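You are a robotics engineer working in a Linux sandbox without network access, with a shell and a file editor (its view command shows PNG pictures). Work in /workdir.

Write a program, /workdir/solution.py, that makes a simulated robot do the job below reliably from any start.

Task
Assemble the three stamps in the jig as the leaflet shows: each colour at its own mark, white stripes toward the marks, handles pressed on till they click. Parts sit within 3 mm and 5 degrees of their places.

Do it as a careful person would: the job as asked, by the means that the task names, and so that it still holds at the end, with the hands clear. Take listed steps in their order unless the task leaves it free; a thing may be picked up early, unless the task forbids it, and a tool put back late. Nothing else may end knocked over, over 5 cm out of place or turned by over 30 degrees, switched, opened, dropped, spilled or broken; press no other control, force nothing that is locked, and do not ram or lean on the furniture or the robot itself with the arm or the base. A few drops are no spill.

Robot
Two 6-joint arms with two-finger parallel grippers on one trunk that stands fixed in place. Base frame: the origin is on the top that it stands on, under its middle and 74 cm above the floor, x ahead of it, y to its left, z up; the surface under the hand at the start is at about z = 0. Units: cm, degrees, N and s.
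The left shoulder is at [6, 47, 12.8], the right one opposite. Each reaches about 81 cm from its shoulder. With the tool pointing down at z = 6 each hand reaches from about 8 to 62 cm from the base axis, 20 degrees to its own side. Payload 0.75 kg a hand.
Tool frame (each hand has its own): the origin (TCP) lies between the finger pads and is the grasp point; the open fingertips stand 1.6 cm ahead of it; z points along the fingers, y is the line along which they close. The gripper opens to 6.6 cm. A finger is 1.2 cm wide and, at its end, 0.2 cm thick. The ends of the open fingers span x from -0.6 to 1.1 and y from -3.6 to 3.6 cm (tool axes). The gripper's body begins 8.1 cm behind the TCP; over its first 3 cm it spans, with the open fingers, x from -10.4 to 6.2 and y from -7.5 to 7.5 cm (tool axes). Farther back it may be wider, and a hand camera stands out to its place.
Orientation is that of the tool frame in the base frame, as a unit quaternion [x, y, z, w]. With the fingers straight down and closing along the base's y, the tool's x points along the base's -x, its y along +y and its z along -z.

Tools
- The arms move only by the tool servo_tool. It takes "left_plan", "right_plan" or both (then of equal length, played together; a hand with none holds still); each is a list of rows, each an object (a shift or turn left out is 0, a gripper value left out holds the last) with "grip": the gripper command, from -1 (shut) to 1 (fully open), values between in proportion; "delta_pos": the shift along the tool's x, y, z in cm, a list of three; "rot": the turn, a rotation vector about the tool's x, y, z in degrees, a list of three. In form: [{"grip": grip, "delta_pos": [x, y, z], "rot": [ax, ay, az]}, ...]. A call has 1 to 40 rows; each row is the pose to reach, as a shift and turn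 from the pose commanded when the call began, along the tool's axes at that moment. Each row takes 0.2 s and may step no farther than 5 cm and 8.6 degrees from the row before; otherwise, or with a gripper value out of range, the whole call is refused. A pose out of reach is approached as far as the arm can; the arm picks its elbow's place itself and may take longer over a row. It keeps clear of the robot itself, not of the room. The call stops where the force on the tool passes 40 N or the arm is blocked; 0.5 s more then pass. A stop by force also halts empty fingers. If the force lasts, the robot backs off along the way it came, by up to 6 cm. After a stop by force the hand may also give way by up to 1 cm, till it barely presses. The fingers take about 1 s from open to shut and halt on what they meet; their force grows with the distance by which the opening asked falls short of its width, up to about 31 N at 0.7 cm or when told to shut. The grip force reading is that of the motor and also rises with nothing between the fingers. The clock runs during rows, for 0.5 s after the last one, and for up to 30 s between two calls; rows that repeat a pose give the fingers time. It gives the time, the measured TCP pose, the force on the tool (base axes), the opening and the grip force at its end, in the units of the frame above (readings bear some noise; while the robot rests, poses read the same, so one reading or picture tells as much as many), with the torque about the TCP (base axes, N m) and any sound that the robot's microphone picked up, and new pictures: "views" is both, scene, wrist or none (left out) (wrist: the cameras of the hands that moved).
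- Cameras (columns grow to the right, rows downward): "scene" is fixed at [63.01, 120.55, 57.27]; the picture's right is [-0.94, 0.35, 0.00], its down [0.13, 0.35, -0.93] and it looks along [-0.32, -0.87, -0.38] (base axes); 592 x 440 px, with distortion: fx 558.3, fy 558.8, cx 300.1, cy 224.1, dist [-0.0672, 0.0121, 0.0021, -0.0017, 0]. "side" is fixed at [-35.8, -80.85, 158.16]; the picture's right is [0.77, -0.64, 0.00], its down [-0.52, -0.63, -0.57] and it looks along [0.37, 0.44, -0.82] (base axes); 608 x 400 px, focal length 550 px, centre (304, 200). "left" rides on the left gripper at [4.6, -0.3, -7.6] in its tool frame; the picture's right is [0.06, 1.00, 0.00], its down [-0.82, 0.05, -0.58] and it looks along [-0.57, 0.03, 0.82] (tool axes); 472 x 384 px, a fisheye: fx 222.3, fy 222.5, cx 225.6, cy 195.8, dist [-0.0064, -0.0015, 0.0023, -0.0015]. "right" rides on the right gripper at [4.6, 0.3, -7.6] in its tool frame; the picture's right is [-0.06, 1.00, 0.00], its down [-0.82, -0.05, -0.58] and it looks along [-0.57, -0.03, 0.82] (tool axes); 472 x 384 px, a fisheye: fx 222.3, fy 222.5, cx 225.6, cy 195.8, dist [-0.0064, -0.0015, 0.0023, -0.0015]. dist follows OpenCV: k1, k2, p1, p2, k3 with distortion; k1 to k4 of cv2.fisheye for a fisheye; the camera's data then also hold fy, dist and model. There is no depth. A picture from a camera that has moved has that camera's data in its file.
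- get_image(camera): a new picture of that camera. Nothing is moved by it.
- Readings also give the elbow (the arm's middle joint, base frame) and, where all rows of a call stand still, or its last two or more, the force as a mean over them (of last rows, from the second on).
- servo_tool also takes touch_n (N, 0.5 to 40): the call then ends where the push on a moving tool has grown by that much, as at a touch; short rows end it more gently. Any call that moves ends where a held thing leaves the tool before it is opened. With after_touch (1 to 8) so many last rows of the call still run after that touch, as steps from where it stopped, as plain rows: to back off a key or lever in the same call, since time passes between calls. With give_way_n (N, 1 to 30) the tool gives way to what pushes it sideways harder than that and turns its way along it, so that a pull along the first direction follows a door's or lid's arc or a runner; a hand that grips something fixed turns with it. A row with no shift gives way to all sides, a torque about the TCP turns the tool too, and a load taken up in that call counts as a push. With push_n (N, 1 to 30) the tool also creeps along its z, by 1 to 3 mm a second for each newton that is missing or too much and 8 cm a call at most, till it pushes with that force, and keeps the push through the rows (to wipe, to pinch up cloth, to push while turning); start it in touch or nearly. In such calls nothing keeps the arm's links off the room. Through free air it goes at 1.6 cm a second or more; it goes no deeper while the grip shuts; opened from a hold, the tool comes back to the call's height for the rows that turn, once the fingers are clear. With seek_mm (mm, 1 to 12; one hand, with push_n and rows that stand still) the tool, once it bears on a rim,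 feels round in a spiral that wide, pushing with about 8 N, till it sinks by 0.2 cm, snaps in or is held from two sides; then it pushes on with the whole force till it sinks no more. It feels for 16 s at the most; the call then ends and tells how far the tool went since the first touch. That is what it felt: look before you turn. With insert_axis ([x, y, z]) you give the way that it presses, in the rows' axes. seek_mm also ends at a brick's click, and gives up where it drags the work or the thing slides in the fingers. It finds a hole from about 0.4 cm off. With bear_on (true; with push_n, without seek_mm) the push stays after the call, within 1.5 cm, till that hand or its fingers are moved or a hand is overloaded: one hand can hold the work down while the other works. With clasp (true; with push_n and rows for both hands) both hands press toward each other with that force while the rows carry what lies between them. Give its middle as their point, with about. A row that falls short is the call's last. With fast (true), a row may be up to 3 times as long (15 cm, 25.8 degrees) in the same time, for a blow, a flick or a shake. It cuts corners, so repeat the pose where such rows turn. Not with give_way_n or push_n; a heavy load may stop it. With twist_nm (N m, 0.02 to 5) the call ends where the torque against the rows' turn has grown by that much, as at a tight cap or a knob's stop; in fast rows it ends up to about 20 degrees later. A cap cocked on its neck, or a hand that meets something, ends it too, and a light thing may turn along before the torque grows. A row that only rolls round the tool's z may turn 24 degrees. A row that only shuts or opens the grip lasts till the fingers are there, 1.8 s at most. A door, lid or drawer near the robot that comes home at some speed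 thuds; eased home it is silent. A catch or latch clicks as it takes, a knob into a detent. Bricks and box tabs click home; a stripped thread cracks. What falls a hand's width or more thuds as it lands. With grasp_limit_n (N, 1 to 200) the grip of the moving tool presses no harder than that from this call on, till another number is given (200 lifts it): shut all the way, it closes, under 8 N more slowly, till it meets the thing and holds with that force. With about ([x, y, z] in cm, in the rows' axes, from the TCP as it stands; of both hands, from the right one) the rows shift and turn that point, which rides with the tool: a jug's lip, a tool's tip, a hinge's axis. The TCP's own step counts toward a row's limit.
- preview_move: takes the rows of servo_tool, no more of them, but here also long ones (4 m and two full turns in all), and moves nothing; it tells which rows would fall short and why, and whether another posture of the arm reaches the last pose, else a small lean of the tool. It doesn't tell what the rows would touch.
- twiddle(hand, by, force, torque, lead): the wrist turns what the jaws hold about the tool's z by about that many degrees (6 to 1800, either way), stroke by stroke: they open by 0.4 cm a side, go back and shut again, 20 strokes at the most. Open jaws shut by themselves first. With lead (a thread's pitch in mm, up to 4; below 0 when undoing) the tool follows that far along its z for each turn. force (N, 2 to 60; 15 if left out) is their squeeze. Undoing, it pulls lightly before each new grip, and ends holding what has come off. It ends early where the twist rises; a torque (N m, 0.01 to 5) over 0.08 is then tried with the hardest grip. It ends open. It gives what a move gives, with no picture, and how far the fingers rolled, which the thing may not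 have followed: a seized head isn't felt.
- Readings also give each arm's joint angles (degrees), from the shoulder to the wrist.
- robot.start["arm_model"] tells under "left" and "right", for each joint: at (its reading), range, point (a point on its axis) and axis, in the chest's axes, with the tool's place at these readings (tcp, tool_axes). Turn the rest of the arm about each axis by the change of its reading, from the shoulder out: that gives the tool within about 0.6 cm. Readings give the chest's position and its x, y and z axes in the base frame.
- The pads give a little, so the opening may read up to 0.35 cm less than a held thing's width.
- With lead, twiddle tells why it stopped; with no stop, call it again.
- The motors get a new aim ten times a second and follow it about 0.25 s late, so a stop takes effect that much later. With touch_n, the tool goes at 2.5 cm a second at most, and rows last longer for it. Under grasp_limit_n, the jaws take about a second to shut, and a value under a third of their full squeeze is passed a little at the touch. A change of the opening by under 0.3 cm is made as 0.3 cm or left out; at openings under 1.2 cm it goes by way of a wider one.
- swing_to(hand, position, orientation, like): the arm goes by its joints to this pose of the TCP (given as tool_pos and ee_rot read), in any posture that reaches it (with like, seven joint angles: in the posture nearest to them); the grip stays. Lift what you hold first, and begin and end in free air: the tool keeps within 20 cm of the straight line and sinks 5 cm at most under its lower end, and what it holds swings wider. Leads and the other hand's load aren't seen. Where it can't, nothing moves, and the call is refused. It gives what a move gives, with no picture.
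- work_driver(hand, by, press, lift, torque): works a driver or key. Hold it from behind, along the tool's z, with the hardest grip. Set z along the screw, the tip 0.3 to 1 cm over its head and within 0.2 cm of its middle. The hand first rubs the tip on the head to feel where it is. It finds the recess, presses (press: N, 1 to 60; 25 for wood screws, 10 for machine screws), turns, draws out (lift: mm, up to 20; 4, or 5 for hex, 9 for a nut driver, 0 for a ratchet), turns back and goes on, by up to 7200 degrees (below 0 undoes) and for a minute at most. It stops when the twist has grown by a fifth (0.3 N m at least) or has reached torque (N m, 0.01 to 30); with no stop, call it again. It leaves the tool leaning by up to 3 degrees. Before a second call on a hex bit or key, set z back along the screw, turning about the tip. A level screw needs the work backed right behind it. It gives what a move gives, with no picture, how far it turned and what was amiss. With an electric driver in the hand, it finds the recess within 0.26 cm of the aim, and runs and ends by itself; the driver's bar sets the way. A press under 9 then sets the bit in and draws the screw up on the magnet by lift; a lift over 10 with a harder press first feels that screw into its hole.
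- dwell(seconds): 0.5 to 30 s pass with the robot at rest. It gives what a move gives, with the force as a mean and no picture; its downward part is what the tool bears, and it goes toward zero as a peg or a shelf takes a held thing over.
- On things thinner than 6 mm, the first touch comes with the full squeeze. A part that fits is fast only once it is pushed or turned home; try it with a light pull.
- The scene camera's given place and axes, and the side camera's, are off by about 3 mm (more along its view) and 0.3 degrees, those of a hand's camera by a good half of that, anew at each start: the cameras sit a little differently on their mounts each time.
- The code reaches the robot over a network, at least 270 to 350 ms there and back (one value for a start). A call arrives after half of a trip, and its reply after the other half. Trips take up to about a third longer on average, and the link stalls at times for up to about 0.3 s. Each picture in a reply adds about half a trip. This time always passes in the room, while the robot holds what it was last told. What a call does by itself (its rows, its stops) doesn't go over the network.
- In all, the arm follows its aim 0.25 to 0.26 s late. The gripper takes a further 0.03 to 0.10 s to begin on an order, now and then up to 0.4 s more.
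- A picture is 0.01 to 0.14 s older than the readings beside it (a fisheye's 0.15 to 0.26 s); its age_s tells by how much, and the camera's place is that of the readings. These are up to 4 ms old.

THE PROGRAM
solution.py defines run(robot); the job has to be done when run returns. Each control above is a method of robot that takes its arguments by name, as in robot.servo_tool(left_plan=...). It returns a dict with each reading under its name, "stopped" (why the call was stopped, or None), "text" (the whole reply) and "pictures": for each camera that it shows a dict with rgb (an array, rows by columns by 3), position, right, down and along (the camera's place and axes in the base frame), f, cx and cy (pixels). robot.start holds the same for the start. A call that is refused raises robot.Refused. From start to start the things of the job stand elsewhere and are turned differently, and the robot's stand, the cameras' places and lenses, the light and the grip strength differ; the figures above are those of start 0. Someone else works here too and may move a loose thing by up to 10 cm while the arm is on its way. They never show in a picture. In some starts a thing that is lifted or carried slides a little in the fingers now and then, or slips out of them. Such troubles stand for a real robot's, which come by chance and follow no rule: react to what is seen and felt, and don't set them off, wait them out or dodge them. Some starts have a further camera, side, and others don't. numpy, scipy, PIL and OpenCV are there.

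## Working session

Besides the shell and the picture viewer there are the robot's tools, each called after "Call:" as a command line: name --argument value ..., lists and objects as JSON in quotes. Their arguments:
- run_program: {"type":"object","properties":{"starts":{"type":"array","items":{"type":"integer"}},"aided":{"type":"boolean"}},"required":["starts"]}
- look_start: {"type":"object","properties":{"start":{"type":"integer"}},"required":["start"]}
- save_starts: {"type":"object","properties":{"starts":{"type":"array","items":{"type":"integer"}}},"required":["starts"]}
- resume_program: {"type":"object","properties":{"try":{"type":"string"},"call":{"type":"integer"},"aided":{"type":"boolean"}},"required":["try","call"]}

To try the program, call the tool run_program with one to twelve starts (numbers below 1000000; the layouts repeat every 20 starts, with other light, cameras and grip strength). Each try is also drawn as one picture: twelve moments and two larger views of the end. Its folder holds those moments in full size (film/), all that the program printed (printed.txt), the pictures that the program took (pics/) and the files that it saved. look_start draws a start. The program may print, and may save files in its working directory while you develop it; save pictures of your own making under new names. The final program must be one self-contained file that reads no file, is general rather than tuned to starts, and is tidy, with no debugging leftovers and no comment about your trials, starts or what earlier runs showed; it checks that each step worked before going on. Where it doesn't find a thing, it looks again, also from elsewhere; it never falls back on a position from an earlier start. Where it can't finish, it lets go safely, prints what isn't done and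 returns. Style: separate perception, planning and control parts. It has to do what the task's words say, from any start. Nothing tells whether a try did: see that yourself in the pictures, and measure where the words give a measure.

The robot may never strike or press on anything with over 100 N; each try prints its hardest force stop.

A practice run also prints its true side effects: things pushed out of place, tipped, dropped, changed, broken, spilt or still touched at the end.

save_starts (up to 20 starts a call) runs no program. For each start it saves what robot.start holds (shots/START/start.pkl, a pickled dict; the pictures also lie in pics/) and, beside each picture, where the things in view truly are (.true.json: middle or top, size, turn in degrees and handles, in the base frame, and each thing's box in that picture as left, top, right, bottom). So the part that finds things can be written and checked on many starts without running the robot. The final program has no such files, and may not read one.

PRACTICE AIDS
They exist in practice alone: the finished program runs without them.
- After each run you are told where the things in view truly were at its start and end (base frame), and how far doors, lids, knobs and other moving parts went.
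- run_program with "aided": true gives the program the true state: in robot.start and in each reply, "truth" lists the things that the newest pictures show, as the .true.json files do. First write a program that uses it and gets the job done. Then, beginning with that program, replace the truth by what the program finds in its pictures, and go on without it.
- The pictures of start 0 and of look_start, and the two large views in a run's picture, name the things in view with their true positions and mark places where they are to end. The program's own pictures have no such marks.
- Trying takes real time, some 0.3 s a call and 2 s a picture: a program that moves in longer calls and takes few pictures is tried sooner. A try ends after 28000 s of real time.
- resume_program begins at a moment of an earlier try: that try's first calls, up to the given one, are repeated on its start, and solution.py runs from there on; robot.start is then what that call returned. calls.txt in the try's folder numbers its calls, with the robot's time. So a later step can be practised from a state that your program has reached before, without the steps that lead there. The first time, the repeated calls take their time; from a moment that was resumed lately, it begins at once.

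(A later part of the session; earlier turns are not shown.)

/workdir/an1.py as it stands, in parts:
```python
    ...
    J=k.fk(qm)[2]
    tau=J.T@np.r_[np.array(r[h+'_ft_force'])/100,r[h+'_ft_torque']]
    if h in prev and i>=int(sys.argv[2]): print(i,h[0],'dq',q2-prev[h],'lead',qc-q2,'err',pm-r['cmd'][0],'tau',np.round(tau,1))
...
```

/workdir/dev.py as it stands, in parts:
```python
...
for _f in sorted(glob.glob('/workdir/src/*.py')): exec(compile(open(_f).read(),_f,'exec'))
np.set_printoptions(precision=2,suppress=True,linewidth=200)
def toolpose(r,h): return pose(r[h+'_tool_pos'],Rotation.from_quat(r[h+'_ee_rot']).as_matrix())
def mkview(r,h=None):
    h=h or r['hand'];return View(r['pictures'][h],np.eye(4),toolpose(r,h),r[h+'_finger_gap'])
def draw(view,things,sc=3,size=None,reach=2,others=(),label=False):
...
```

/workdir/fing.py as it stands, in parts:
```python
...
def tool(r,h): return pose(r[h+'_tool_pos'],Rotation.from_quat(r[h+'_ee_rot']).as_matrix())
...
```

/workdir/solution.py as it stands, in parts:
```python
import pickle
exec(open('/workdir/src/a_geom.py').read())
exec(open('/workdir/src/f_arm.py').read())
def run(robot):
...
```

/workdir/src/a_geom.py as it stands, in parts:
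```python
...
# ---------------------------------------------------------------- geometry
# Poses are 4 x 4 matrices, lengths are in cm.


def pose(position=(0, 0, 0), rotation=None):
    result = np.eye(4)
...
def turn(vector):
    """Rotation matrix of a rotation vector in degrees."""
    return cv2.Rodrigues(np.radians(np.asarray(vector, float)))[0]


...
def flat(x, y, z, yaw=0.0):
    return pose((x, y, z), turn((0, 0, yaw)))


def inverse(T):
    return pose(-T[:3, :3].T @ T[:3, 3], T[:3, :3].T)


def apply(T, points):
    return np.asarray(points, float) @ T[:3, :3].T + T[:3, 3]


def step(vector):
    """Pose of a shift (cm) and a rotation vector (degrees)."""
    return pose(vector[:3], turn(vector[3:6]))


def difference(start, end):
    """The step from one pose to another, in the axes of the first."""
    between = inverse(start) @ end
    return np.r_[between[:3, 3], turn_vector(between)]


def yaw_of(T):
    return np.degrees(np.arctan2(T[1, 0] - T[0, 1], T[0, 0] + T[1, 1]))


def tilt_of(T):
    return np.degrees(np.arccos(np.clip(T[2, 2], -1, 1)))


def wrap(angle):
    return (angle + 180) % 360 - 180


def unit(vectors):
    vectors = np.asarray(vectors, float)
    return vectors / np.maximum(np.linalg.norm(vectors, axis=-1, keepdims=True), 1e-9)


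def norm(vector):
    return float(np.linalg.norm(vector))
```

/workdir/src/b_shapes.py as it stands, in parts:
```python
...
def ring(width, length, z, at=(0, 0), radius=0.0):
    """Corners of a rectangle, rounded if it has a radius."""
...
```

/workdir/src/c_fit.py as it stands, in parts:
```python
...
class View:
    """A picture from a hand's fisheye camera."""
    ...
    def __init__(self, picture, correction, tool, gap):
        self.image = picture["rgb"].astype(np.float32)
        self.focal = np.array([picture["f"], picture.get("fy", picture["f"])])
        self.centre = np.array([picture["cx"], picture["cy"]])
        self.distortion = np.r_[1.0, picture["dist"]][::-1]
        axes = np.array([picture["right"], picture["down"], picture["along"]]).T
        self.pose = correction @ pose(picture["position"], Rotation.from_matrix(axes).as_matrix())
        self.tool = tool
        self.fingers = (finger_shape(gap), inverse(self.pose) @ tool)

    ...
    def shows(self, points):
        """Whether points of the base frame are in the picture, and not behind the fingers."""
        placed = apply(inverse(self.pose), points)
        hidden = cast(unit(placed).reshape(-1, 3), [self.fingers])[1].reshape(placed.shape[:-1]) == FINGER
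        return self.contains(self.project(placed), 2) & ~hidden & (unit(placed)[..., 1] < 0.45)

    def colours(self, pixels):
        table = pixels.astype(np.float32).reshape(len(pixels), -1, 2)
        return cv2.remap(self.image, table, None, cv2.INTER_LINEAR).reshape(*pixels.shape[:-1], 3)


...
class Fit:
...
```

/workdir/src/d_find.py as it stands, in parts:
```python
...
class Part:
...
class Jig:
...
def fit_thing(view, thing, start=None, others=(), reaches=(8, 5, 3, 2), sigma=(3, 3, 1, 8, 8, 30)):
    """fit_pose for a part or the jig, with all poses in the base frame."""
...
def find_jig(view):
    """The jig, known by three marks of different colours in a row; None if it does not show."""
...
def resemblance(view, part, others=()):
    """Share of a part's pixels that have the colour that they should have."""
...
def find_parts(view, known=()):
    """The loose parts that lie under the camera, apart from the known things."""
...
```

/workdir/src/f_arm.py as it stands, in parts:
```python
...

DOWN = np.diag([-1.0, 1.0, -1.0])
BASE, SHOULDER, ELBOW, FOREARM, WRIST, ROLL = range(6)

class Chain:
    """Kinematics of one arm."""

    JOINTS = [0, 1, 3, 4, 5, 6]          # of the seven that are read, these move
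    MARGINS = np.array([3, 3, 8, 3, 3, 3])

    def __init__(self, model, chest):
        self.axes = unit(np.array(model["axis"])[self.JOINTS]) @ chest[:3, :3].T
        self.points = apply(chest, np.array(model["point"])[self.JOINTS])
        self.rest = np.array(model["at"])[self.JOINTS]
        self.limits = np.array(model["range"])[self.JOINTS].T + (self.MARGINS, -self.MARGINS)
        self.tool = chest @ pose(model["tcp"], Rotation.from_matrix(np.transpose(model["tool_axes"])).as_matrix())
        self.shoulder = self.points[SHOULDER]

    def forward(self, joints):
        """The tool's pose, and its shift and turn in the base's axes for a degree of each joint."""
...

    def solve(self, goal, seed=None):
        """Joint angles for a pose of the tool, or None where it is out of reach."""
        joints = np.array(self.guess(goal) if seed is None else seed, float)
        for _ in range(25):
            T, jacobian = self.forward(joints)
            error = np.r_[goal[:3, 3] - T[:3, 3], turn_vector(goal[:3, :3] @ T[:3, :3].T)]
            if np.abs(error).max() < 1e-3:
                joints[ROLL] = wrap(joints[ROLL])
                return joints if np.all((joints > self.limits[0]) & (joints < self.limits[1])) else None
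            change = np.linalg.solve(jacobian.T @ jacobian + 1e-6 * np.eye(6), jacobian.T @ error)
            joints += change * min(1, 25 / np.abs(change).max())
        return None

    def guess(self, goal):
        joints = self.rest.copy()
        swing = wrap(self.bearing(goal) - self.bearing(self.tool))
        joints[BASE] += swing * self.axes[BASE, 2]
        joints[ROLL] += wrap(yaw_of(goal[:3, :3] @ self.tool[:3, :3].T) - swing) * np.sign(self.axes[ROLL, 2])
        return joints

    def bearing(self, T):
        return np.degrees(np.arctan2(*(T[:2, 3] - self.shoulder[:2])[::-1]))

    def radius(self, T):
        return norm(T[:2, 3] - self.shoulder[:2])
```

```bash
cd /workdir && python - <<'E'
s=open('src/f_arm.py').read()
s=s.replace("        self.shoulder = self.points[SHOULDER]\n","        self.shoulder = self.points[SHOULDER]\n        self.roll_sense = -np.sign(self.axes[ROLL] @ self.tool[:3, 2])\n")
s=s.replace("* np.sign(self.axes[ROLL, 2])","* self.roll_sense")
s=s.replace('''    def solve(self, goal, seed=None):
        """Joint angles for a pose of the tool, or None where it is out of reach."""
''','''    def solve(self, goal, seed=None, spare=0.0):
        """Joint angles for a pose of the tool; None where it is out of reach, with so many degrees to spare."""
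''')
s=s.replace("                return joints if np.all((joints > self.limits[0]) & (joints < self.limits[1])) else None\n",
"                return joints if np.all(np.abs(joints - self.limits.mean(0)) < np.ptp(self.limits, axis=0) / 2 - spare) else None\n")
s=s.replace("    MARGINS = np.array([3, 3, 8, 3, 3, 3])\n","").replace('.T + (self.MARGINS, -self.MARGINS)','.T')
s=s.replace("DOWN = np.diag([-1.0, 1.0, -1.0])\n","")
s+='''

class Trouble(Exception):
    """A step did not go as planned."""


def line(start, end, stride):
    """Poses along the straight way between two poses, with a gentle start and end."""
    change = difference(start, end)
    count = int(np.ceil(1.25 * max(norm(change[:3]) / stride, norm(change[3:]) / 8, 0.1)))
    shares = np.arange(1, count + 1) / count
    return [start @ step(change * share) for share in shares - 0.2 * np.sin(2 * np.pi * shares) / (2 * np.pi)]


class Arm:
    """One arm. Its joints stick, so exact moves all end with the same stroke, whose lag is learnt."""

    STROKE = np.array([0.8, 0, 0, 1.3, 0, 1.2])      # degrees, for the joints that a descent leaves still
    RISE = 2.5
    STIFFNESS = 900.0                                # of the big joints, in N cm a degree

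    def __init__(self, robot, hand):
        self.robot, self.hand, self.reply = robot, hand, robot.start
        chest = pose(self.reply["chest position"], np.transpose(self.reply["chest axes"]))
        self.chain = Chain(self.reply["arm_model"][hand], chest)
        self.side = np.sign(self.chain.shoulder[1])
        self.home = pose((30, 30 * self.side, 21), DOWN)
        self.command = self.reading
        self.lead = np.zeros(6)      # how far the joints' aims lie beyond them after a stroke
        self.lean = np.zeros(3)      # how the hand truly leans against its readings, in the axes of the base joint
        self.load = None             # the width of what the fingers hold
        self.parked = False

    # -- readings

    def read(self, name):
        return self.reply[f"{self.hand}_{name}"]

    @property
    def reading(self):
        return pose(self.read("tool_pos"), Rotation.from_quat(self.read("ee_rot")).as_matrix())

    @property
    def pose(self):
        return self.leaned(self.reading, 1)

    def leaned(self, T, sense):
        """Turns a read pose into a true one (sense 1), or the other way (-1)."""
        return pose(T[:3, 3], turn(sense * turn((0, 0, self.chain.bearing(T))) @ self.lean) @ T[:3, :3])

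    def look(self):
        self.reply = self.robot.get_image(camera=self.hand)
        self.check_load()
        return View(self.reply["pictures"][self.hand], self.pose @ inverse(self.reading), self.pose,
                    self.read("finger_gap"))

    def level_by(self, view, level):
        """Learns the hand's lean from the pose of something level; corrects the view and that pose."""
        rotation = np.degrees(np.cross(level[:3, 2], (0, 0, 1)))
        self.lean += turn((0, 0, -self.chain.bearing(view.tool))) @ rotation
        correction = pose(view.tool[:3, 3], turn(rotation)) @ pose(-view.tool[:3, 3])
        view.pose, view.tool = correction @ view.pose, correction @ view.tool
        return correction @ level

    def check_load(self):
        if self.load and self.read("finger_gap") < self.load - 0.8:
            self.load = None
            raise Trouble("the part left the fingers")

    # -- moves

    def joints_for(self, T):
        joints = self.chain.solve(T)
        if joints is None:
            raise Trouble(f"the {self.hand} arm can't reach {np.round(T[:3, 3], 1)}")
        return joints

    def send(self, poses, gap=None):
        """Commands a run of poses, one for each row."""
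        self.parked = False
        for first in range(0, len(poses), 20):
            rows = []
            for T in poses[first:first + 20]:
                change = difference(self.command, T).tolist()
                rows.append({"delta_pos": change[:3], "rot": change[3:]})
                if gap is not None:
                    rows[-1]["grip"] = float(np.clip(2 * gap / OPENING - 1, -1, 1))
            self.reply = self.robot.servo_tool(**{f"{self.hand}_plan": rows})
            short = norm(self.reading[:3, 3] - T[:3, 3]) > 4.5 or "out of reach" in self.reply["text"]
            self.command = self.reading if self.reply["stopped"] or short else T
            self.check_load()
            if self.reply["stopped"] or short:
                raise Trouble(self.reply["stopped"] or "the arm fell short")

    def shift(self, vector, stride=2.0):
        """Moves straight on from the commanded pose, along the base's axes."""
        self.send(line(self.command, pose(vector) @ self.command, stride))

    def travel(self, goal, height, limit=np.inf):
        """Goes up to a height, across, and down to a pose. It rolls the hand where that has room."""
        goal = self.leaned(goal, -1)
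        start, end = (raised(T, max(0, height - T[2, 3])) for T in (self.command, goal))
        roll = (self.joints_for(end) - self.joints_for(start))[ROLL] * self.chain.roll_sense
        middle = (start[:3, 3] + end[:3, 3]) / 2
        if abs(roll) > 25:
            middle[0] = min(middle[0], limit - HAND_RADIUS)
        aside = middle[:2] - self.chain.shoulder[:2]
        middle[:2] += unit(aside) * max(0, 2 * HAND_RADIUS - norm(aside))
        swing = self.chain.bearing(pose(middle)) - self.chain.bearing(start)
        turning = [pose(middle, turn((0, 0, swing + angle)) @ start[:3, :3])
                   for angle in np.linspace(0, roll, int(abs(roll) / 8) + 2)]
        if abs(roll) <= 25:
            turning = turning[len(turning) // 2:][:1]
        stride = 3.0 if self.load else 4.0
        self.send(line(self.command, start, stride) + line(start, turning[0], stride) + turning[1:]
                  + line(turning[-1], end, stride) + line(end, goal, stride))

    def stroke(self, goal):
        """Comes down to a pose from a little above it."""
        goal = self.leaned(goal, -1)
        aim = self.joints_for(goal) + self.lead
        back = self.joints_for(raised(goal, self.RISE)) + self.lead - self.STROKE
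        above, end = self.chain.forward(back)[0], self.chain.forward(aim)[0]
        self.send(line(self.command, above, 2.5) + [above] + line(above, end, 0.8) + [end])
        self.lead = np.clip(wrap(aim - self.joints_for(self.reading)), -2.5, 2.5)

    def settle(self, goal, tolerance, strokes=3):
        for _ in range(strokes):
            self.stroke(goal)
            miss = difference(self.pose, goal)
            if norm(miss[:2]) < tolerance and abs(miss[2]) < 0.15 + tolerance and norm(miss[3:]) < 12 * tolerance:
                break

    def sinking(self):
        """The hand's motion for each cm that the shoulder alone lowers it, and the joints' change for that."""
        column = self.chain.forward(self.joints_for(self.reading))[1][:, SHOULDER]
        return column / -column[2], np.eye(6)[SHOULDER] / -column[2]

    def move_joints(self, change, rows):
        aim = self.joints_for(self.command)
        poses = [self.chain.forward(aim + change * share)[0] for share in np.arange(1, rows + 1) / rows]
        self.send(poses + poses[-1:])

    def sink(self, depth):
        """Lowers the hand by the shoulder alone, so that no other joint can jerk it aside."""
        self.move_joints(self.sinking()[1] * depth, int(depth / 0.2) + 1)

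    def bear_down(self, force):
        """Adds to the hand's push straight down; a negative force eases it."""
        levers = np.degrees(self.chain.forward(self.joints_for(self.reading))[1][2])
        levers[[BASE, FOREARM, WRIST, ROLL]] = 0
        self.move_joints(-force * levers / self.STIFFNESS, int(abs(force) / 5) + 1)

    def set_gap(self, gap):
        self.load = None
        self.send([self.command] * 4, gap)

    def grip(self, width):
        self.send([self.command] * 7, 0.0)
        if abs(self.read("finger_gap") - width + 0.1) > 0.5:
            raise Trouble(f"the fingers shut to {self.read('finger_gap')} cm on a part of {width} cm")
        self.load = width

    def swing_to(self, T):
        """Goes to a pose in free air by an absolute order, after which the commanded pose is known."""
        self.reply = self.robot.swing_to(hand=self.hand, position=T[:3, 3].tolist(),
                                         orientation=Rotation.from_matrix(T[:3, :3]).as_quat().tolist(),
                                         like=np.insert(self.joints_for(T), 2, 0).tolist())
        self.command = self.reading if self.reply["stopped"] else T
'''
open('src/f_arm.py','w').write(s)
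s=open('src/a_geom.py').read()
s=s.replace('''def inverse(T):''','''def raised(T, height):
    return pose((0, 0, height)) @ T


def inverse(T):''')
s=s.replace("# Poses are 4 x 4 matrices, lengths are in cm.\n","# Poses are 4 x 4 matrices, lengths are in cm.\n\nDOWN = np.diag([-1.0, 1.0, -1.0])        # the hand straight down, its camera toward the robot\n")
open('src/a_geom.py','w').write(s)
E
cat > src/e_plan.py <<'E'


# ------------------------------------------------------------------ planning

OPENING = 6.6
FINGERTIPS = 1.7                 # ahead of the TCP
HAND_RADIUS = 13.0               # of the gripper's body round the tool's axis
ROOM_BEHIND_JIG = 22.0           # the hand's body keeps within this where it can: the leaflet stands beyond
LONGEST_REACH = 55.5             # from the shoulder, for exact work with the hand upright
BODY = np.array([(x, y, -8.1) for x in np.linspace(-10.4, 6.2, 7) for y in np.linspace(-7.5, 7.5, 6)])


@dataclass
class Grasp:
    arm: object
    part: Part
    quarter: int             # the hand's turn on the part; at 0 the fingers take its ends, the camera sees its stripe
    along: float             # offset of the fingers along the part
    direct: bool = False     # whether the part can go straight to its seat
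    cost: float = 0.0

    @property
    def width(self):
        return self.part.kind.width if self.quarter % 2 else self.part.kind.length

    @property
    def gap(self):
        return min(OPENING, self.width + 1.5)

    @property
    def on_part(self):
        """The tool's pose in the part's frame."""
        return flat(0, self.along, self.part.kind.tips + FINGERTIPS, 90 * self.quarter) @ pose(rotation=DOWN)

    @property
    def pose(self):
        return self.part.pose @ self.on_part

    @property
    def lookout(self):
        """The upright pose from which the camera sees the part and what lies round it."""
        yaw = yaw_of(self.part.pose) + 90 * self.quarter
        return flat(*self.part.middle[:2], 11.5, yaw) @ pose((1.5, 0, 0), DOWN)


def finger_points(gap):
    """Points on the open fingers, in the tool's frame."""
    points = []
    for z in np.linspace(FINGERTIPS, -2.7, 9):
        half, thickness = np.interp(z, (-2.7, FINGERTIPS), (1.7, 0.6)), np.interp(z, (-2.7, FINGERTIPS), (2.2, 0.25))
        points += [(x * half, side * (gap / 2 + out * thickness), z)
                   for x in (-1, 0, 1) for side in (-1, 1) for out in (0, 1)]
    return np.array(points)


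def clearance(points, things):
    """Least distance of points from parts and from the jig; below 0 where they are inside."""
    least = np.inf
    for thing in things:
        local = apply(inverse(thing.pose), points)
        if isinstance(thing, Jig):
            boxes = [(JIG_WIDTH, JIG_LENGTH, PLATE_TOP)]
        else:
            boxes = [(thing.kind.width, thing.kind.length, thing.kind.height), (0.7, 2 * POST_Y + 0.7, thing.kind.top)]
        for width, length, top in boxes:
            beyond = np.c_[np.abs(local[:, :2]) - (width / 2, length / 2), local[:, 2] - top]
            least = min(least, (np.linalg.norm(np.maximum(beyond, 0), axis=1) + np.minimum(beyond.max(1), 0)).min())
    return least


def serves(arm, arms, seat):
    """Whether an arm may work at a seat: it reaches it with ease, or no other is nearer."""
    return arm.chain.radius(seat) <= max(LONGEST_REACH, min(other.chain.radius(seat) for other in arms))


def plan_grasps(part, seat, arms, jig, obstacles):
    """The ways to take a part that the arms can reach, the best first."""
    near = [thing for thing in obstacles if thing is not part and norm(thing.pose[:2, 3] - part.pose[:2, 3]) < 22]
    grasps = []
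    for arm, (quarter, along) in itertools.product(arms, ((0, 0), (2, 0), *itertools.product((1, 3), (0, -1.2, 1.2)))):
        grasp = Grasp(arm, part, quarter, along)
        if (arm.chain.radius(grasp.lookout) > LONGEST_REACH + 1.5
                or any(arm.chain.solve(T, spare=7) is None for T in (raised(grasp.pose, 3), grasp.lookout))):
            continue
        grasp.direct = serves(arm, arms, seat) and (quarter == 0 or (quarter == 2 and not part.kind.striped))
        body = apply(grasp.pose, BODY)
        room = clearance(np.vstack([apply(grasp.pose, finger_points(grasp.gap)), body]), near)
        grasp.cost = (3 * (not grasp.direct) + 0.3 * (quarter % 2) + 0.5 * abs(along)
                      + 10 * max(0, 0.5 - room) + 0.5 * max(0, 1.5 - room)
                      + 3 * max(0, body[:, 0].max() - jig.pose[0, 3] - ROOM_BEHIND_JIG)
                      + 2 * max(0, 10 - np.linalg.norm(body[:, :2] - arm.chain.shoulder[:2], axis=1).min())
                      + 0.01 * arm.chain.radius(grasp.pose))
        grasps.append(grasp)
    return sorted(grasps, key=lambda grasp: grasp.cost)


def plan_stopover(arm, arms, in_hand, obstacles):
    """A free place that both arms reach, where a part can be put down to be taken anew; its pose there."""
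    outline = np.array([(x, y, 0.5) for x in np.linspace(-2.5, 2.5, 4) for y in np.linspace(-4.5, 4.5, 6)])
    options = []
    for x, y, yaw in itertools.product(range(15, 27, 2), range(-6, 7, 2), (0, -30, 30)):
        place = flat(x, y, 0, yaw)
        if max(other.chain.radius(place) for other in arms) < LONGEST_REACH - 2:
            room = min(clearance(apply(place, outline), obstacles), 4.5)
            options.append((0.1 * abs(y) + 0.03 * abs(x - 21) + 0.01 * abs(yaw) - room, len(options), place))
    for _, _, place in sorted(options):
        if arm.chain.solve(place @ inverse(in_hand), spare=10) is not None:
            return place
    return None
E
cat > src/g_job.py <<'E'


# ------------------------------------------------------------------- the job


class Job:
    """Builds the three stamps layer by layer, and checks each step."""

    TRIES = 7                # for each part

    def __init__(self, robot):
        self.robot = robot
        self.arms = [Arm(robot, "left"), Arm(robot, "right")]
        self.jig = None                  # as the working hand saw it last
        self.loose = []                  # the parts that lie about
        self.stacks = [[], [], []]       # the parts in each pocket, with their poses in the jig's frame

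    # -- what is known

    def built(self):
        return [Part(part.kind, part.colour, self.jig.pose @ part.pose) for stack in self.stacks for part in stack]

    def things(self):
        return [self.jig, *self.built(), *self.loose]

    def seat(self, kind, slot):
        """Where a part is to rest, in the jig's frame: on the middle of the part that guides it."""
        if kind is COVER:
            return flat(POCKET_X, (slot - 1) * PITCH, kind.seat)
        guide = self.stacks[slot][0 if kind is DIE else 1].pose
        return flat(*guide[:2, 3], kind.seat, yaw_of(guide))

    def safe_height(self, arm):
        """A height of the TCP at which the fingers and their load pass over everything."""
        tallest = max([5.0] + [part.pose[2, 3] + part.kind.top for stack in self.stacks for part in stack])
        return tallest + 2.2 + FINGERTIPS + (1.5 if arm.load else 0)

    def go(self, arm, goal):
        for other in self.arms:
            if other is not arm:
                self.park(other)
        arm.travel(goal, self.safe_height(arm), self.jig.pose[0, 3] + ROOM_BEHIND_JIG if self.jig else np.inf)

    def park(self, arm):
        if not arm.parked:
            arm.travel(arm.home, self.safe_height(arm), arm.home[0, 3] + 2 * HAND_RADIUS)
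            arm.swing_to(arm.home)
            arm.parked = True

    # -- looking

    def locate_jig(self):
        """Each hand finds the jig, and learns from it how it leans."""
        for arm in self.arms:
            places = [(35, 4), (35, -3), (27, 4), (43, 10), (35, 16), (20, 4), (27, 18)]
            if self.jig:
                places.insert(0, (self.jig.pose[0, 3] + 1, max(self.jig.pose[1, 3] * arm.side, 0)))
            for x, y in places:
                self.go(arm, pose((x, y * arm.side, 17), DOWN))
                view = arm.look()
                jig = find_jig(view)
                if jig:
                    self.jig = Jig(jig.colours, arm.level_by(view, jig.pose))
                    break
        if not self.jig:
            raise Trouble("the jig was not found")

    def see_jig(self, arm, view, others=()):
        """Finds the jig's exact pose in a close view."""
        best = None
        for x, y in ((0, 0), (0.6, 0), (-0.6, 0), (0, 0.7), (0, -0.7), (0, 1.4), (0, -1.4)):
            fit = fit_jig(view, self.jig, self.jig.pose @ flat(x, y, 0), sum(self.stacks, []), others)
            best = fit if best is None or fit.support > best.support else best
            if best.support > 0.75:
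                break
        if best.support < 0.5:
            raise Trouble("the jig does not show where it was")
        self.jig.pose = arm.level_by(view, best.pose)

    def scan(self, view):
        """Renews what is known of the loose parts under the camera; returns those that it sees."""
        found = [part for part in find_parts(view, [self.jig, *self.built()]) if part.support > 0.45]
        for part in found:
            part.support *= np.interp(view.slant(part.middle), (25, 45), (1, 0.6))
        kept = []
        for old in self.loose:
            rivals = [part for part in found if norm(part.middle[:2] - old.middle[:2]) < 3]
            plain = view.slant(old.middle) < 25 and view.shows(apply(old.pose, ring(6, 8, 1))).all()
            if rivals and not plain and old.support > rivals[0].support + 0.05:
                found.remove(rivals[0])
                kept.append(old)
            elif not rivals and not plain:
                kept.append(old)
        self.loose = kept + found
        return found

    def survey(self, enough, shift=0.0):
        """Looks over both sides of the jig, till enough() says that what is wanted has been seen."""
        for arm in self.arms:
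            for x in (49, 38, 27, 16):
                if enough():
                    return
                self.go(arm, pose((x - abs(shift) / 3, self.jig.pose[1, 3] + arm.side * (30 + shift), 21), DOWN))
                self.scan(arm.look())

    def candidates(self, kind, slot):
        return [part for part in self.loose
                if part.kind is kind and (not kind.striped or part.colour == self.jig.colours[slot])]

    def search(self, kind, slots):
        for shift in (0, -13, 11, -24):
            self.survey(lambda: any(self.candidates(kind, slot) for slot in slots), shift)

    # -- taking a part

    def grasps(self, part, slot):
        return plan_grasps(part, self.jig.pose @ self.seat(part.kind, slot), self.arms, self.jig, self.things())

    def choose(self, kind, slots):
        """The pocket and the grasp that are easiest to do next."""
        options = [(grasp.cost + 6 * max(0, 0.65 - part.support), slot, grasp) for slot in slots
                   for part in self.candidates(kind, slot) for grasp in self.grasps(part, slot)[:1]]
        return min(options, key=lambda option: option[0])[1:] if options else (None, None)

    def inspect(self, grasp, slot):
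        """Looks at a part from close by, and returns the grasp that suits it as it lies now."""
        for _ in range(3):
            arm, old = grasp.arm, grasp.part
            self.go(arm, grasp.lookout)
            view = arm.look()
            self.loose.remove(old)
            seen = [part for part in self.scan(view) if part in self.candidates(old.kind, slot)]
            if not seen:
                raise Trouble(f"the {old.name} is not where it was")
            part = min(seen, key=lambda part: norm(part.middle - old.middle))
            options = self.grasps(part, slot)
            if not options:
                raise Trouble(f"the {part.name} is out of reach")
            here = [option for option in options if option.arm is arm and option.cost < options[0].cost + 1
                    and abs(difference(view.tool, option.lookout)[5]) < 25]
            grasp = (here or options)[0]
            if here and view.slant(part.middle) < 25:
                break
        return grasp

    def pick(self, grasp):
        """Takes a part, steering by the camera; returns its pose in the tool's frame."""
        arm, part = grasp.arm, grasp.part
        others = [thing for thing in self.things() if thing is not part and norm(thing.pose[:2, 3] - part.pose[:2, 3]) < 9]
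        arm.set_gap(grasp.gap)
        hover = part.kind.height - part.kind.tips + 0.8
        for back in (4.0, hover, hover, hover):
            part.pose = levelled(part)
            arm.settle(grasp.pose @ pose((0, 0, -back)), 0.12, 1 if back > hover else 2)
            track(arm.look(), part, others)
            if part.support < 0.35:
                raise Trouble(f"the {part.name} is no longer under the hand")
            part.pose = levelled(part)
            miss = difference(arm.pose, grasp.pose)
            if back == hover and abs(miss[0]) < 0.25 and abs(miss[1]) < 0.18 and abs(miss[5]) < 2.5:
                break
        else:
            raise Trouble(f"the hand does not come to rest over the {part.name}")
        arm.shift(grasp.pose[:3, 2] * miss[2], 0.6)
        if difference(arm.pose, grasp.pose)[2] > 0.35:
            raise Trouble(f"the fingers met something beside the {part.name}")
        in_hand = inverse(arm.pose) @ part.pose
        arm.grip(grasp.width)
        self.loose.remove(part)
        arm.shift(-3 * grasp.pose[:3, 2])
        squared = inverse(grasp.on_part)
        squared[[0, 2], 3] = in_hand[[0, 2], 3]
        return squared

    def see_load(self, view, part, in_hand):
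        """Finds how a part sits in the fingers now."""
        part.pose = view.tool @ in_hand
        track_held(view, part)
        if part.support < 0.35:
            raise Trouble(f"the {part.name} does not sit in the fingers as it should")
        return inverse(view.tool) @ part.pose

    # -- putting it down

    def put_aside(self, arm, part, in_hand):
        """Sets a part down where either hand can take it well."""
        place = plan_stopover(arm, self.arms, in_hand, self.things())
        if place is None:
            raise Trouble(f"there is no free place for the {part.name}")
        place = raised(place, self.jig.pose[2, 3])
        self.go(arm, raised(place, 4) @ inverse(in_hand))
        in_hand = self.see_load(arm.look(), part, in_hand)
        arm.settle(raised(place, 1.5) @ inverse(in_hand), 0.3, 2)
        self.set_down(arm, 0.8, 2.8)
        part.pose = arm.pose @ in_hand
        self.loose.append(part)
        self.let_go(arm)

    def set_down(self, arm, free, most):
        """Lowers the hand by a free way, and on in small steps till it stops following."""
        top, asked = arm.pose[2, 3], 0
        for depth in (free, *np.arange(free + 0.25, most, 0.25)):
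            arm.shift((0, 0, asked - depth), 0.5)
            asked = depth
            if asked - (top - arm.pose[2, 3]) > 0.35:
                break

    def let_go(self, arm):
        arm.set_gap(min(OPENING, arm.read("finger_gap") + 1.6))
        arm.shift((0, 0, 4.5), 1.2)

    def over_pocket(self, slot, height):
        """The pose from which the camera looks straight into a pocket, past the fingers and their load."""
        return self.jig.pose @ pose((POCKET_X + 3, (slot - 1) * PITCH, height), DOWN)

    def insert(self, arm, part, in_hand, slot):
        """Brings a held part to its seat and lets go there."""
        kind, stack = part.kind, self.stacks[slot]
        if in_hand[0, 0] > 0:
            in_hand = in_hand @ flat(0, 0, 0, 180)
        self.go(arm, self.over_pocket(slot, self.safe_height(arm)))
        view = arm.look()
        in_hand = self.see_load(view, part, in_hand)
        self.see_jig(arm, view, [part])
        refit_stack(view, self.jig, stack, [part])
        entry = raised(self.seat(kind, slot), kind.entry - kind.seat)
        arm.stroke(self.jig.pose @ raised(entry, 2.5) @ inverse(in_hand))
        for attempt in range(5):
            in_hand = self.line_up(arm, part, in_hand, entry)
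            if self.enter(arm, part, in_hand, slot):
                return
            arm.shift((0, 0, 3), 1.0)
        raise Trouble(f"the {part.name} does not go in")

    def line_up(self, arm, part, in_hand, entry):
        """Brings a held part just over its entry, so that the shoulder will lower it into the middle."""
        for gap in (1.0, 0.4, 0.4, 0.4, 0.4, 0.4):
            motion = arm.sinking()[0]
            drift = motion[:3] + np.cross(np.radians(motion[3:]), arm.pose[:3, :3] @ in_hand[:3, 3])
            goal = pose(-gap * drift) @ self.jig.pose @ entry @ inverse(in_hand)
            arm.settle(goal, 0.15 if gap > 0.5 else 0.03, 2 if gap > 0.5 else 4)
            view = arm.look()
            in_hand = self.see_load(view, part, in_hand)
            self.see_jig(arm, view, [part])
            part.pose = view.tool @ in_hand
            miss = difference(self.jig.pose @ entry, part.pose)
            miss = difference(self.jig.pose @ entry, pose(miss[2] * drift) @ part.pose)
            note("line", gap, miss, part.support)
            if gap < 0.5 and max(abs(miss[0]) + 0.05 * abs(miss[5]), abs(miss[1]) + 0.03 * abs(miss[5])) < 0.06 \
                    and norm(miss[3:5]) < 2:
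                break
        return in_hand

    def enter(self, arm, part, in_hand, slot):
        """Lowers a lined-up part; whether it went down to its seat."""
        kind = part.kind

        def height():
            return (inverse(self.jig.pose) @ arm.pose @ in_hand)[2, 3]

        arm.sink(height() - kind.entry + 0.55)
        note("sunk", height() - kind.entry, arm.read("ft_force"))
        if height() > kind.entry - 0.2:
            return False
        arm.shift((0, 0, min(0, kind.seat - height()) - 0.15), 0.4)
        note("down", height() - kind.seat, arm.read("ft_force"))
        view = arm.look()
        self.see_load(view, part, in_hand)
        self.see_jig(arm, view, [part])
        miss = difference(self.jig.pose @ self.seat(kind, slot), part.pose)
        note("in", miss)
        return miss[2] < max(0.25, kind.entry - kind.seat - 0.5 if kind is not HANDLE else 0.8) and norm(miss[3:5]) < 5

    def check_seat(self, arm, part, slot):
        """Looks at a part that was let go; returns its offset from its seat."""
        arm.travel(self.over_pocket(slot, part.kind.seat + part.kind.top + 5.5), 0)
        view = arm.look()
        seat = self.seat(part.kind, slot)
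        part.pose = self.jig.pose @ seat
        self.see_jig(arm, view, [part])
        part.pose = self.jig.pose @ seat
        track(view, part, [self.jig, *self.built()])
        miss = difference(self.jig.pose @ seat, part.pose)
        note("seat", miss, part.support)
        return miss

    def press(self, arm, part, slot):
        """Presses a handle with the shut fingers; whether it clicked."""
        arm.set_gap(0.0)
        top = self.jig.pose @ self.seat(HANDLE, slot)
        top[2, 3] = part.pose[2, 3] + HANDLE.height
        arm.settle(top @ pose((0, 0, FINGERTIPS + 0.8), DOWN), 0.15)
        self.set_down(arm, 0.6, 1.8)
        force, clicked = 0, False
        while force < 45 and not clicked:
            arm.bear_down(5)
            force += 5
            clicked = "click" in arm.reply["text"]
            note("press", force, arm.pose[:3, 3], arm.read("ft_force"), clicked)
        arm.bear_down(-force)
        arm.shift((0, 0, 4))
        arm.set_gap(OPENING)
        return clicked

    # -- the order of the work

    def add_part(self, kind, slots):
        """Brings one part into the jig, or to a place from where it can go there."""
        self.search(kind, slots)
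        slot, grasp = self.choose(kind, slots)
        if grasp is None:
            raise Trouble(f"no {kind.name} was found within reach")
        grasp = self.inspect(grasp, slot)
        arm, part = grasp.arm, grasp.part
        note("take", part.name, slot, arm.hand, grasp.quarter, grasp.direct, grasp.cost, part.pose[:3, 3], tilt_of(part.pose))
        in_hand = self.pick(grasp)
        if not grasp.direct:
            self.put_aside(arm, part, in_hand)
            return
        self.insert(arm, part, in_hand, slot)
        self.let_go(arm)
        miss = self.check_seat(arm, part, slot)
        if kind is HANDLE:
            self.press(arm, part, slot)
            miss = self.check_seat(arm, part, slot)
        if norm(miss[:2]) < 0.25 and abs(miss[2]) < 0.25:
            self.stacks[slot].append(Part(kind, part.colour, self.seat(kind, slot) @ flat(*miss[:2], 0, miss[5])))
        else:
            self.loose.append(part)
            raise Trouble(f"the {part.name} is not seated")

    def work(self):
        for arm in self.arms:
            arm.swing_to(arm.home)
            arm.parked = True
        self.locate_jig()
        self.survey(lambda: False)
        for layer, kind in enumerate(LAYERS):
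            for _ in range(self.TRIES * 3):
                slots = [slot for slot, stack in enumerate(self.stacks) if len(stack) == layer]
                if not slots:
                    break
                self.add_part(kind, slots)
        for arm in self.arms:
            self.park(arm)


def run(robot):
    Job(robot).work()
E
cat >> src/d_find.py <<'E'


def levelled(part):
    """A part's pose, set level if it leans less than the fit can tell."""
    if tilt_of(part.pose) > 4.5:
        return part.pose
    return flat(*part.middle, yaw_of(part.pose)) @ flat(0, 0, -part.kind.height / 2)


def refit(view, part, others, starts, sigma):
    """Renews a part's pose from the best of some starts near it."""
    reach = np.clip(90 / norm(part.middle - view.pose[:3, 3]), 4, 8)
    centred = part.pose @ flat(0, 0, part.kind.height / 2)
    trials = []
    for start in starts:
        start = centred @ step(start) @ flat(0, 0, -part.kind.height / 2)
        fit = fit_thing(view, part, start, others, (reach, 0.6 * reach, 3, 2), sigma)
        trials.append((fit.support * resemblance(view, Part(part.kind, part.colour, fit.pose), others), fit.pose))
    part.support, part.pose = max(trials, key=lambda trial: trial[0])


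def track(view, part, others):
    """Follows a resting part into a new view."""
    shifts = [(0, 0), (0.4, 0), (-0.4, 0), (0, 0.4), (0, -0.4)]
    refit(view, part, others, [(x, y, 0, 0, 0, 0) for x, y in shifts], (0.6, 0.6, 0.4, 3, 3, 5))


def track_held(view, part):
    """Follows a part in the fingers, where it may have slid or tipped."""
    starts = [(0, 0, 0, 0, 0, 0), (0.3, 0, 0, 0, 0, 0), (-0.3, 0, 0, 0, 0, 0), (0, 0, -0.4, 0, 0, 0),
              (0, 0, 0, 0, 8, 0), (0, 0, 0, 0, -8, 0)]
    refit(view, part, (), starts, (0.5, 0.3, 0.5, 1.5, 6, 2))


def fit_jig(view, jig, start, stacked, others):
    """Fits the jig; stacked are the parts in it, with poses in its frame."""
    fit = Fit(start)
    for reaches in ((12, 8, 5), (3, 2)):
        hiding = [Part(part.kind, part.colour, fit.pose @ part.pose) for part in stacked]
        fit = fit_thing(view, jig, fit.pose, hiding + list(others), reaches, (2, 2, 1, 3, 3, 5))
    return fit


def refit_stack(view, jig, stack, others):
    """Renews the places of the parts in one pocket, which have some play there."""
    placed = [Part(part.kind, part.colour, jig.pose @ part.pose) for part in stack]
    for index in range(len(stack) - 1, 0 if len(stack) > 1 else -1, -1):
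        hiding = [jig, *others, *placed[:index], *placed[index + 1:]]
        fit = fit_thing(view, placed[index], None, hiding, (4, 3, 2), (0.1, 0.1, 0.02, 0.2, 0.2, 1.5))
        change = difference(placed[index].pose, fit.pose)
        note("stack", stack[index].name, change, fit.support)
        if fit.support > 0.35:
            stack[index].pose = stack[index].pose @ flat(*change[:2], 0, change[5])
E
python - <<'E'
s=open('/workdir/src/c_fit.py').read()
s=s.replace('''    def colours(self, pixels):''','''    def slant(self, point):
        """Angle between the line of sight to a point and the vertical."""
        return np.degrees(np.arccos(unit(self.pose[:3, 3] - point)[2]))

    def colours(self, pixels):''')
open('/workdir/src/c_fit.py','w').write(s)
E
cat > tail.py <<'E'


# ---- development only
import pickle as _pk, traceback as _tb, time as _tm
_LOG=[];_NOTES=[];_S={'calls':0,'t':0}
def _f(a):
    if isinstance(a,(np.ndarray,list,tuple)): return '['+' '.join(_f(x) for x in a)+']'
    if isinstance(a,(float,np.floating)): return '%.2f'%a
    return str(a)
def note(*a):
    _NOTES.append('c%d p%d '%(_S['calls'],len(_LOG)-1)+' '.join(_f(x) for x in a))
class _Rob:
    def __init__(s,r): s._r=r
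    def __getattr__(s,n):
        v=getattr(s._r,n)
        if n in('servo_tool','get_image','swing_to','preview_move','dwell'):
            def f(**k):
                _S['calls']+=1;r=v(**k);_S['t']=r.get('t',_S['t'])
                x=[l for l in r['text'].split('\n') if l and not l.startswith(('left_','right_','chest','t:','left joints','right joints'))]
                if x and n!='get_image': note('TEXT',' | '.join(x)[:300])
                return r
            return f
        return v
_look=Arm.look
def _look2(s):
    v=_look(s);_LOG.append(dict(image=v.image.astype(np.uint8),view=v,hand=s.hand,truth=s.reply.get('truth'),call=_S['calls'],reading=s.reading));return v
Arm.look=_look2
def _wrap(name):
    g=globals()[name]
    def f(view,part,*a):
        T=part.pose.copy();r=g(view,part,*a)
        _LOG[-1].setdefault('parts',[]).append((name,LAYERS.index(part.kind),part.colour,inverse(view.pose)@T,inverse(view.pose)@part.pose,part.support));return r
    globals()[name]=f
_wrap('track');_wrap('track_held')
_sj=Job.see_jig
def _sj2(s,arm,view,*a):
    _LOG[-1]['stacks']=[(LAYERS.index(p.kind),p.colour,p.pose.copy()) for st in s.stacks for p in st]
    try: return _sj(s,arm,view,*a)
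    finally: _LOG[-1]['jig']=(s.jig.colours,inverse(view.pose)@s.jig.pose)
Job.see_jig=_sj2
_st=Arm.stroke
def _st2(s,goal):
    _st(s,goal)
    if _VERBOSE: note('  stroke',difference(goal,s.pose),s.lead)
Arm.stroke=_st2
_VERBOSE=True
_run=run
def run(robot):
    t=_tm.process_time()
    try: _run(_Rob(robot))
    except Exception: _NOTES.append(_tb.format_exc());print(_tb.format_exc()[-600:])
    for e in _LOG:
        d=dict(e.pop('view').__dict__);d.pop('image');d['fingers']=d['fingers'][1];e['viewdict']=d
    _pk.dump(_LOG,open('log.pkl','wb'));open('notes.txt','w').write('\n'.join(_NOTES)+'\n')
    print('calls',_S['calls'],'pics',len(_LOG),'cpu %.0f'%(_tm.process_time()-t))
E
sed -i "s/        self.fingers = (finger_shape(gap), inverse(self.pose) @ tool)/        self.gap = gap\n&/" src/c_fit.py
cat > mk.sh <<'E'
cd /workdir; cat src/*.py > solution.py; [ "$1" = final ] || cat tail.py >> solution.py; python -m py_compile solution.py
E
sed -i 's/^np.set_printoptions/def note(*a): pass\nnp.set_printoptions/' dev.py
sh mk.sh; python - <<'E'
exec(open('/workdir/dev.py').read())
class R: start=pickle.load(open('/workdir/shots/3/start.pkl','rb'))
j=Job(R);a=j.arms[0]
for arm in j.arms:
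  for p,y in(((35,5*arm.side,4),0),((19,36*arm.side,3),100),((51,27*arm.side,12),-120),((7,18*arm.side,3),170),((30,30*arm.side,21),0)):
    t=time.time();print(arm.hand,p,y,arm.chain.solve(flat(*p,y)@pose(rotation=DOWN)),'%.3f'%(time.time()-t))
print(a.sinking())
E
```

```text
left (35, np.float64(5.0), 4) 0 [55.37 36.34 72.07  0.03 71.62 55.31] 0.002
left (19, np.float64(36.0), 3) 100 [ 40.2  -21.38 153.03   0.03  48.31 140.13] 0.001
left (51, np.float64(27.0), 12) -120 [ 23.96  28.54  69.8   -0.05  81.67 -96.08] 0.001
left (7, np.float64(18.0), 3) 170 [  88.03    0.89  130.25   -0.07   48.85 -101.97] 0.001
left (30, np.float64(30.0), 21) 0 [ 35.29 -12.14 106.75   0.02  85.42  35.24] 0.001
right (35, np.float64(-5.0), 4) 0 [55.37 36.35 72.03  0.04 71.65 55.32] 0.001
right (19, np.float64(-36.0), 3) 100 [ 40.27 -21.33 152.99  -0.06  48.36 -59.73] 0.001
right (51, np.float64(-27.0), 12) -120 [ 23.97  28.52  69.8    0.03  81.64 143.92] 0.001
right (7, np.float64(-18.0), 3) 170 [ 88.04   0.92 130.21  -0.06  48.88 -81.97] 0.001
right (30, np.float64(-30.0), 21) 0 [ 35.32 -12.13 106.74   0.03  85.43  35.27] 0.001
(array([ 0.17, -0.22, -1.  ,  1.02,  0.79,  0.  ]), array([0.  , 1.29, 0.  , 0.  , 0.  , 0.  ]))
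```

Call:
run_program --starts '[26]' --aided true

```text
start 26: the program ran to its end; ended at 8 s after 4 calls; force stops 0; side effects: none; picture: runs/008_start26/film.png
truly, at the start (base frame, cm): dust cover middle [22.0, 38.0, 1.4], turned 175.0 degrees; red die holder middle [31.3, 14.2, 2.5], turned 80.0 degrees; stamp housing middle [21.7, -27.2, 1.5], turned 7.0 degrees; dust cover middle [33.0, 28.7, 1.4], turned -170.0 degrees; blue die holder middle [41.4, 22.2, 2.7], turned 78.0 degrees; stamp housing middle [34.7, -20.8, 1.4], turned 143.0 degrees; dust cover middle [46.1, 16.2, 1.4], turned 176.0 degrees; green die holder middle [8.7, 18.5, 2.1], turned 141.0 degrees; stamp housing middle [39.5, -30.4, 1.5], turned -115.0 degrees; red stamp handle middle [50.0, -32.1, 1.6], turned -41.0 degrees; blue stamp handle middle [22.1, -36.3, 1.7], turned 109.0 degrees; green stamp handle middle [41.8, -39.3, 1.7], turned -172.0 degrees; stamp jig middle [34.0, -3.0, 1.0], turned -90.0 degrees; cover board middle [35.0, 27.5, 0.3], turned -90.0 degrees; stamp leaflet middle [61.0, -3.0, 13.3], turned -90.0 degrees; handle board middle [34.2, -34.2, 0.3], turned -89.0 degrees
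truly, at the end (base frame, cm): dust cover middle [22.0, 38.0, 1.4], turned 175.0 degrees; red die holder middle [31.3, 14.2, 2.5], turned 80.0 degrees; stamp housing middle [21.7, -27.2, 1.5], turned 7.0 degrees; dust cover middle [33.0, 28.7, 1.4], turned -170.0 degrees; blue die holder middle [41.4, 22.2, 2.7], turned 78.0 degrees; stamp housing middle [34.7, -20.8, 1.4], turned 143.0 degrees; dust cover middle [46.1, 16.2, 1.4], turned 176.0 degrees; green die holder middle [8.7, 18.5, 2.1], turned 141.0 degrees; stamp housing middle [39.5, -30.4, 1.5], turned -115.0 degrees; red stamp handle middle [50.0, -32.1, 1.6], turned -41.0 degrees; blue stamp handle middle [22.1, -36.3, 1.7], turned 109.0 degrees; green stamp handle middle [41.8, -39.3, 1.7], turned -172.0 degrees; stamp jig middle [34.0, -3.0, 1.0], turned -90.0 degrees; handle board middle [34.2, -34.2, 0.3], turned -89.0 degrees; stamp leaflet middle [61.0, -3.0, 13.3], turned -90.0 degrees; cover board middle [35.0, 27.5, 0.3], turned -90.0 degrees
 return View(self.reply["pictures"][self.hand], self.pose @ inverse(self.reading), self.pose,
                                                   ^^^^^^^^^
  File "solution.py", line 877, in pose
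    return self.leaned(self.reading, 1)
                       ^^^^^^^^^^^^
  File "solution.py", line 873, in reading
    return pose(self.read("tool_pos"), Rotation.from_quat(self.read("ee_rot")).as_matrix())
                ~~~~~~~~~^^^^^^^^^^^^
  File "solution.py", line 869, in read
    return self.reply[f"{self.hand}_{name}"]
           ~~~~~~~~~~^^^^^^^^^^^^^^^^^^^^^^^
KeyError: 'left_tool_pos'

calls 4 pics 0 cpu 0
```

```bash
cd /workdir && python - <<'E'
s=open('src/f_arm.py').read()
s=s.replace('''        self.reply = self.robot.get_image(camera=self.hand)
        self.check_load()
''','''        self.send([self.command], views="wrist")
''').replace("def send(self, poses, gap=None):",'def send(self, poses, gap=None, views="none"):').replace('''{f"{self.hand}_plan": rows})''','''{f"{self.hand}_plan": rows}, views=views)''')
open('src/f_arm.py','w').write(s)
s=open('tail.py').read()
s=s.replace("if x and n!='get_image':","x=[l for l in x if 'png' not in l and 'picture' not in l and 'truth' not in l]\n                if x:")
open('tail.py','w').write(s)
E
sh mk.sh
```

```text
(no output)
```

Call:
run_program --starts '[26]' --aided true

```text
start 26: the program ran to its end; ended at 243 s after 105 calls; force stops 1, the hardest at 40 N; side effects: stamp jig is still touched; stamp cover0 is still touched; picture: runs/009_start26/film.png
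truly, at the start (base frame, cm): dust cover middle [22.0, 38.0, 1.4], turned 175.0 degrees; red die holder middle [31.3, 14.2, 2.5], turned 80.0 degrees; stamp housing middle [21.7, -27.2, 1.5], turned 7.0 degrees; dust cover middle [33.0, 28.7, 1.4], turned -170.0 degrees; blue die holder middle [41.4, 22.2, 2.7], turned 78.0 degrees; stamp housing middle [34.7, -20.8, 1.4], turned 143.0 degrees; dust cover middle [46.1, 16.2, 1.4], turned 176.0 degrees; green die holder middle [8.7, 18.5, 2.1], turned 141.0 degrees; stamp housing middle [39.5, -30.4, 1.5], turned -115.0 degrees; red stamp handle middle [50.0, -32.1, 1.6], turned -41.0 degrees; blue stamp handle middle [22.1, -36.3, 1.7], turned 109.0 degrees; green stamp handle middle [41.8, -39.3, 1.7], turned -172.0 degrees; stamp jig middle [34.0, -3.0, 1.0], turned -90.0 degrees; cover board middle [35.0, 27.5, 0.3], turned -90.0 degrees; stamp leaflet middle [61.0, -3.0, 13.3], turned -90.0 degrees; handle board middle [34.2, -34.2, 0.3], turned -89.0 degrees
truly, at the end (base frame, cm): dust cover middle [34.8, 5.2, 2.3], turned -90.0 degrees; red die holder middle [31.3, 14.2, 2.5], turned 80.0 degrees; stamp housing middle [21.7, -27.2, 1.5], turned 7.0 degrees; dust cover middle [33.0, 28.7, 1.4], turned -170.0 degrees; blue die holder middle [41.4, 22.2, 2.7], turned 78.0 degrees; stamp housing middle [34.7, -20.8, 1.4], turned 143.0 degrees; dust cover middle [46.1, 16.2, 1.4], turned 176.0 degrees; green die holder middle [8.7, 18.5, 2.1], turned 141.0 degrees; stamp housing middle [39.5, -30.4, 1.5], turned -115.0 degrees; red stamp handle middle [50.0, -32.1, 1.6], turned -41.0 degrees; blue stamp handle middle [22.1, -36.3, 1.7], turned 109.0 degrees; green stamp handle middle [41.8, -39.3, 1.7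], turned -172.0 degrees; stamp jig middle [34.0, -3.0, 1.0], turned -90.0 degrees; handle board middle [34.2, -34.2, 0.3], turned -89.0 degrees; cover board middle [35.0, 27.5, 0.3], turned -90.0 degrees; stamp leaflet middle [61.0, -3.0, 13.3], turned -90.0 degrees
)
    ~~~~~~~~~~~^^^^^^
  File "solution.py", line 1393, in _st2
    _st(s,goal)
    ~~~^^^^^^^^
  File "solution.py", line 955, in stroke
    self.send(line(self.command, above, 2.5) + [above] + line(above, end, 0.8) + [end])
    ~~~~~~~~~^^^^^^^^^^^^^^^^^^^^^^^^^^^^^^^^^^^^^^^^^^^^^^^^^^^^^^^^^^^^^^^^^^^^^^^^^^
  File "solution.py", line 924, in send
    raise Trouble(self.reply["stopped"] or "the arm fell short")
<run_path>.Trouble: stopped in row 6 (left hand): the force on the tool passed its limit at 40 N (the readings are from after the stop); the commanded pose is now the measured one

calls 105 pics 27 cpu 12
```

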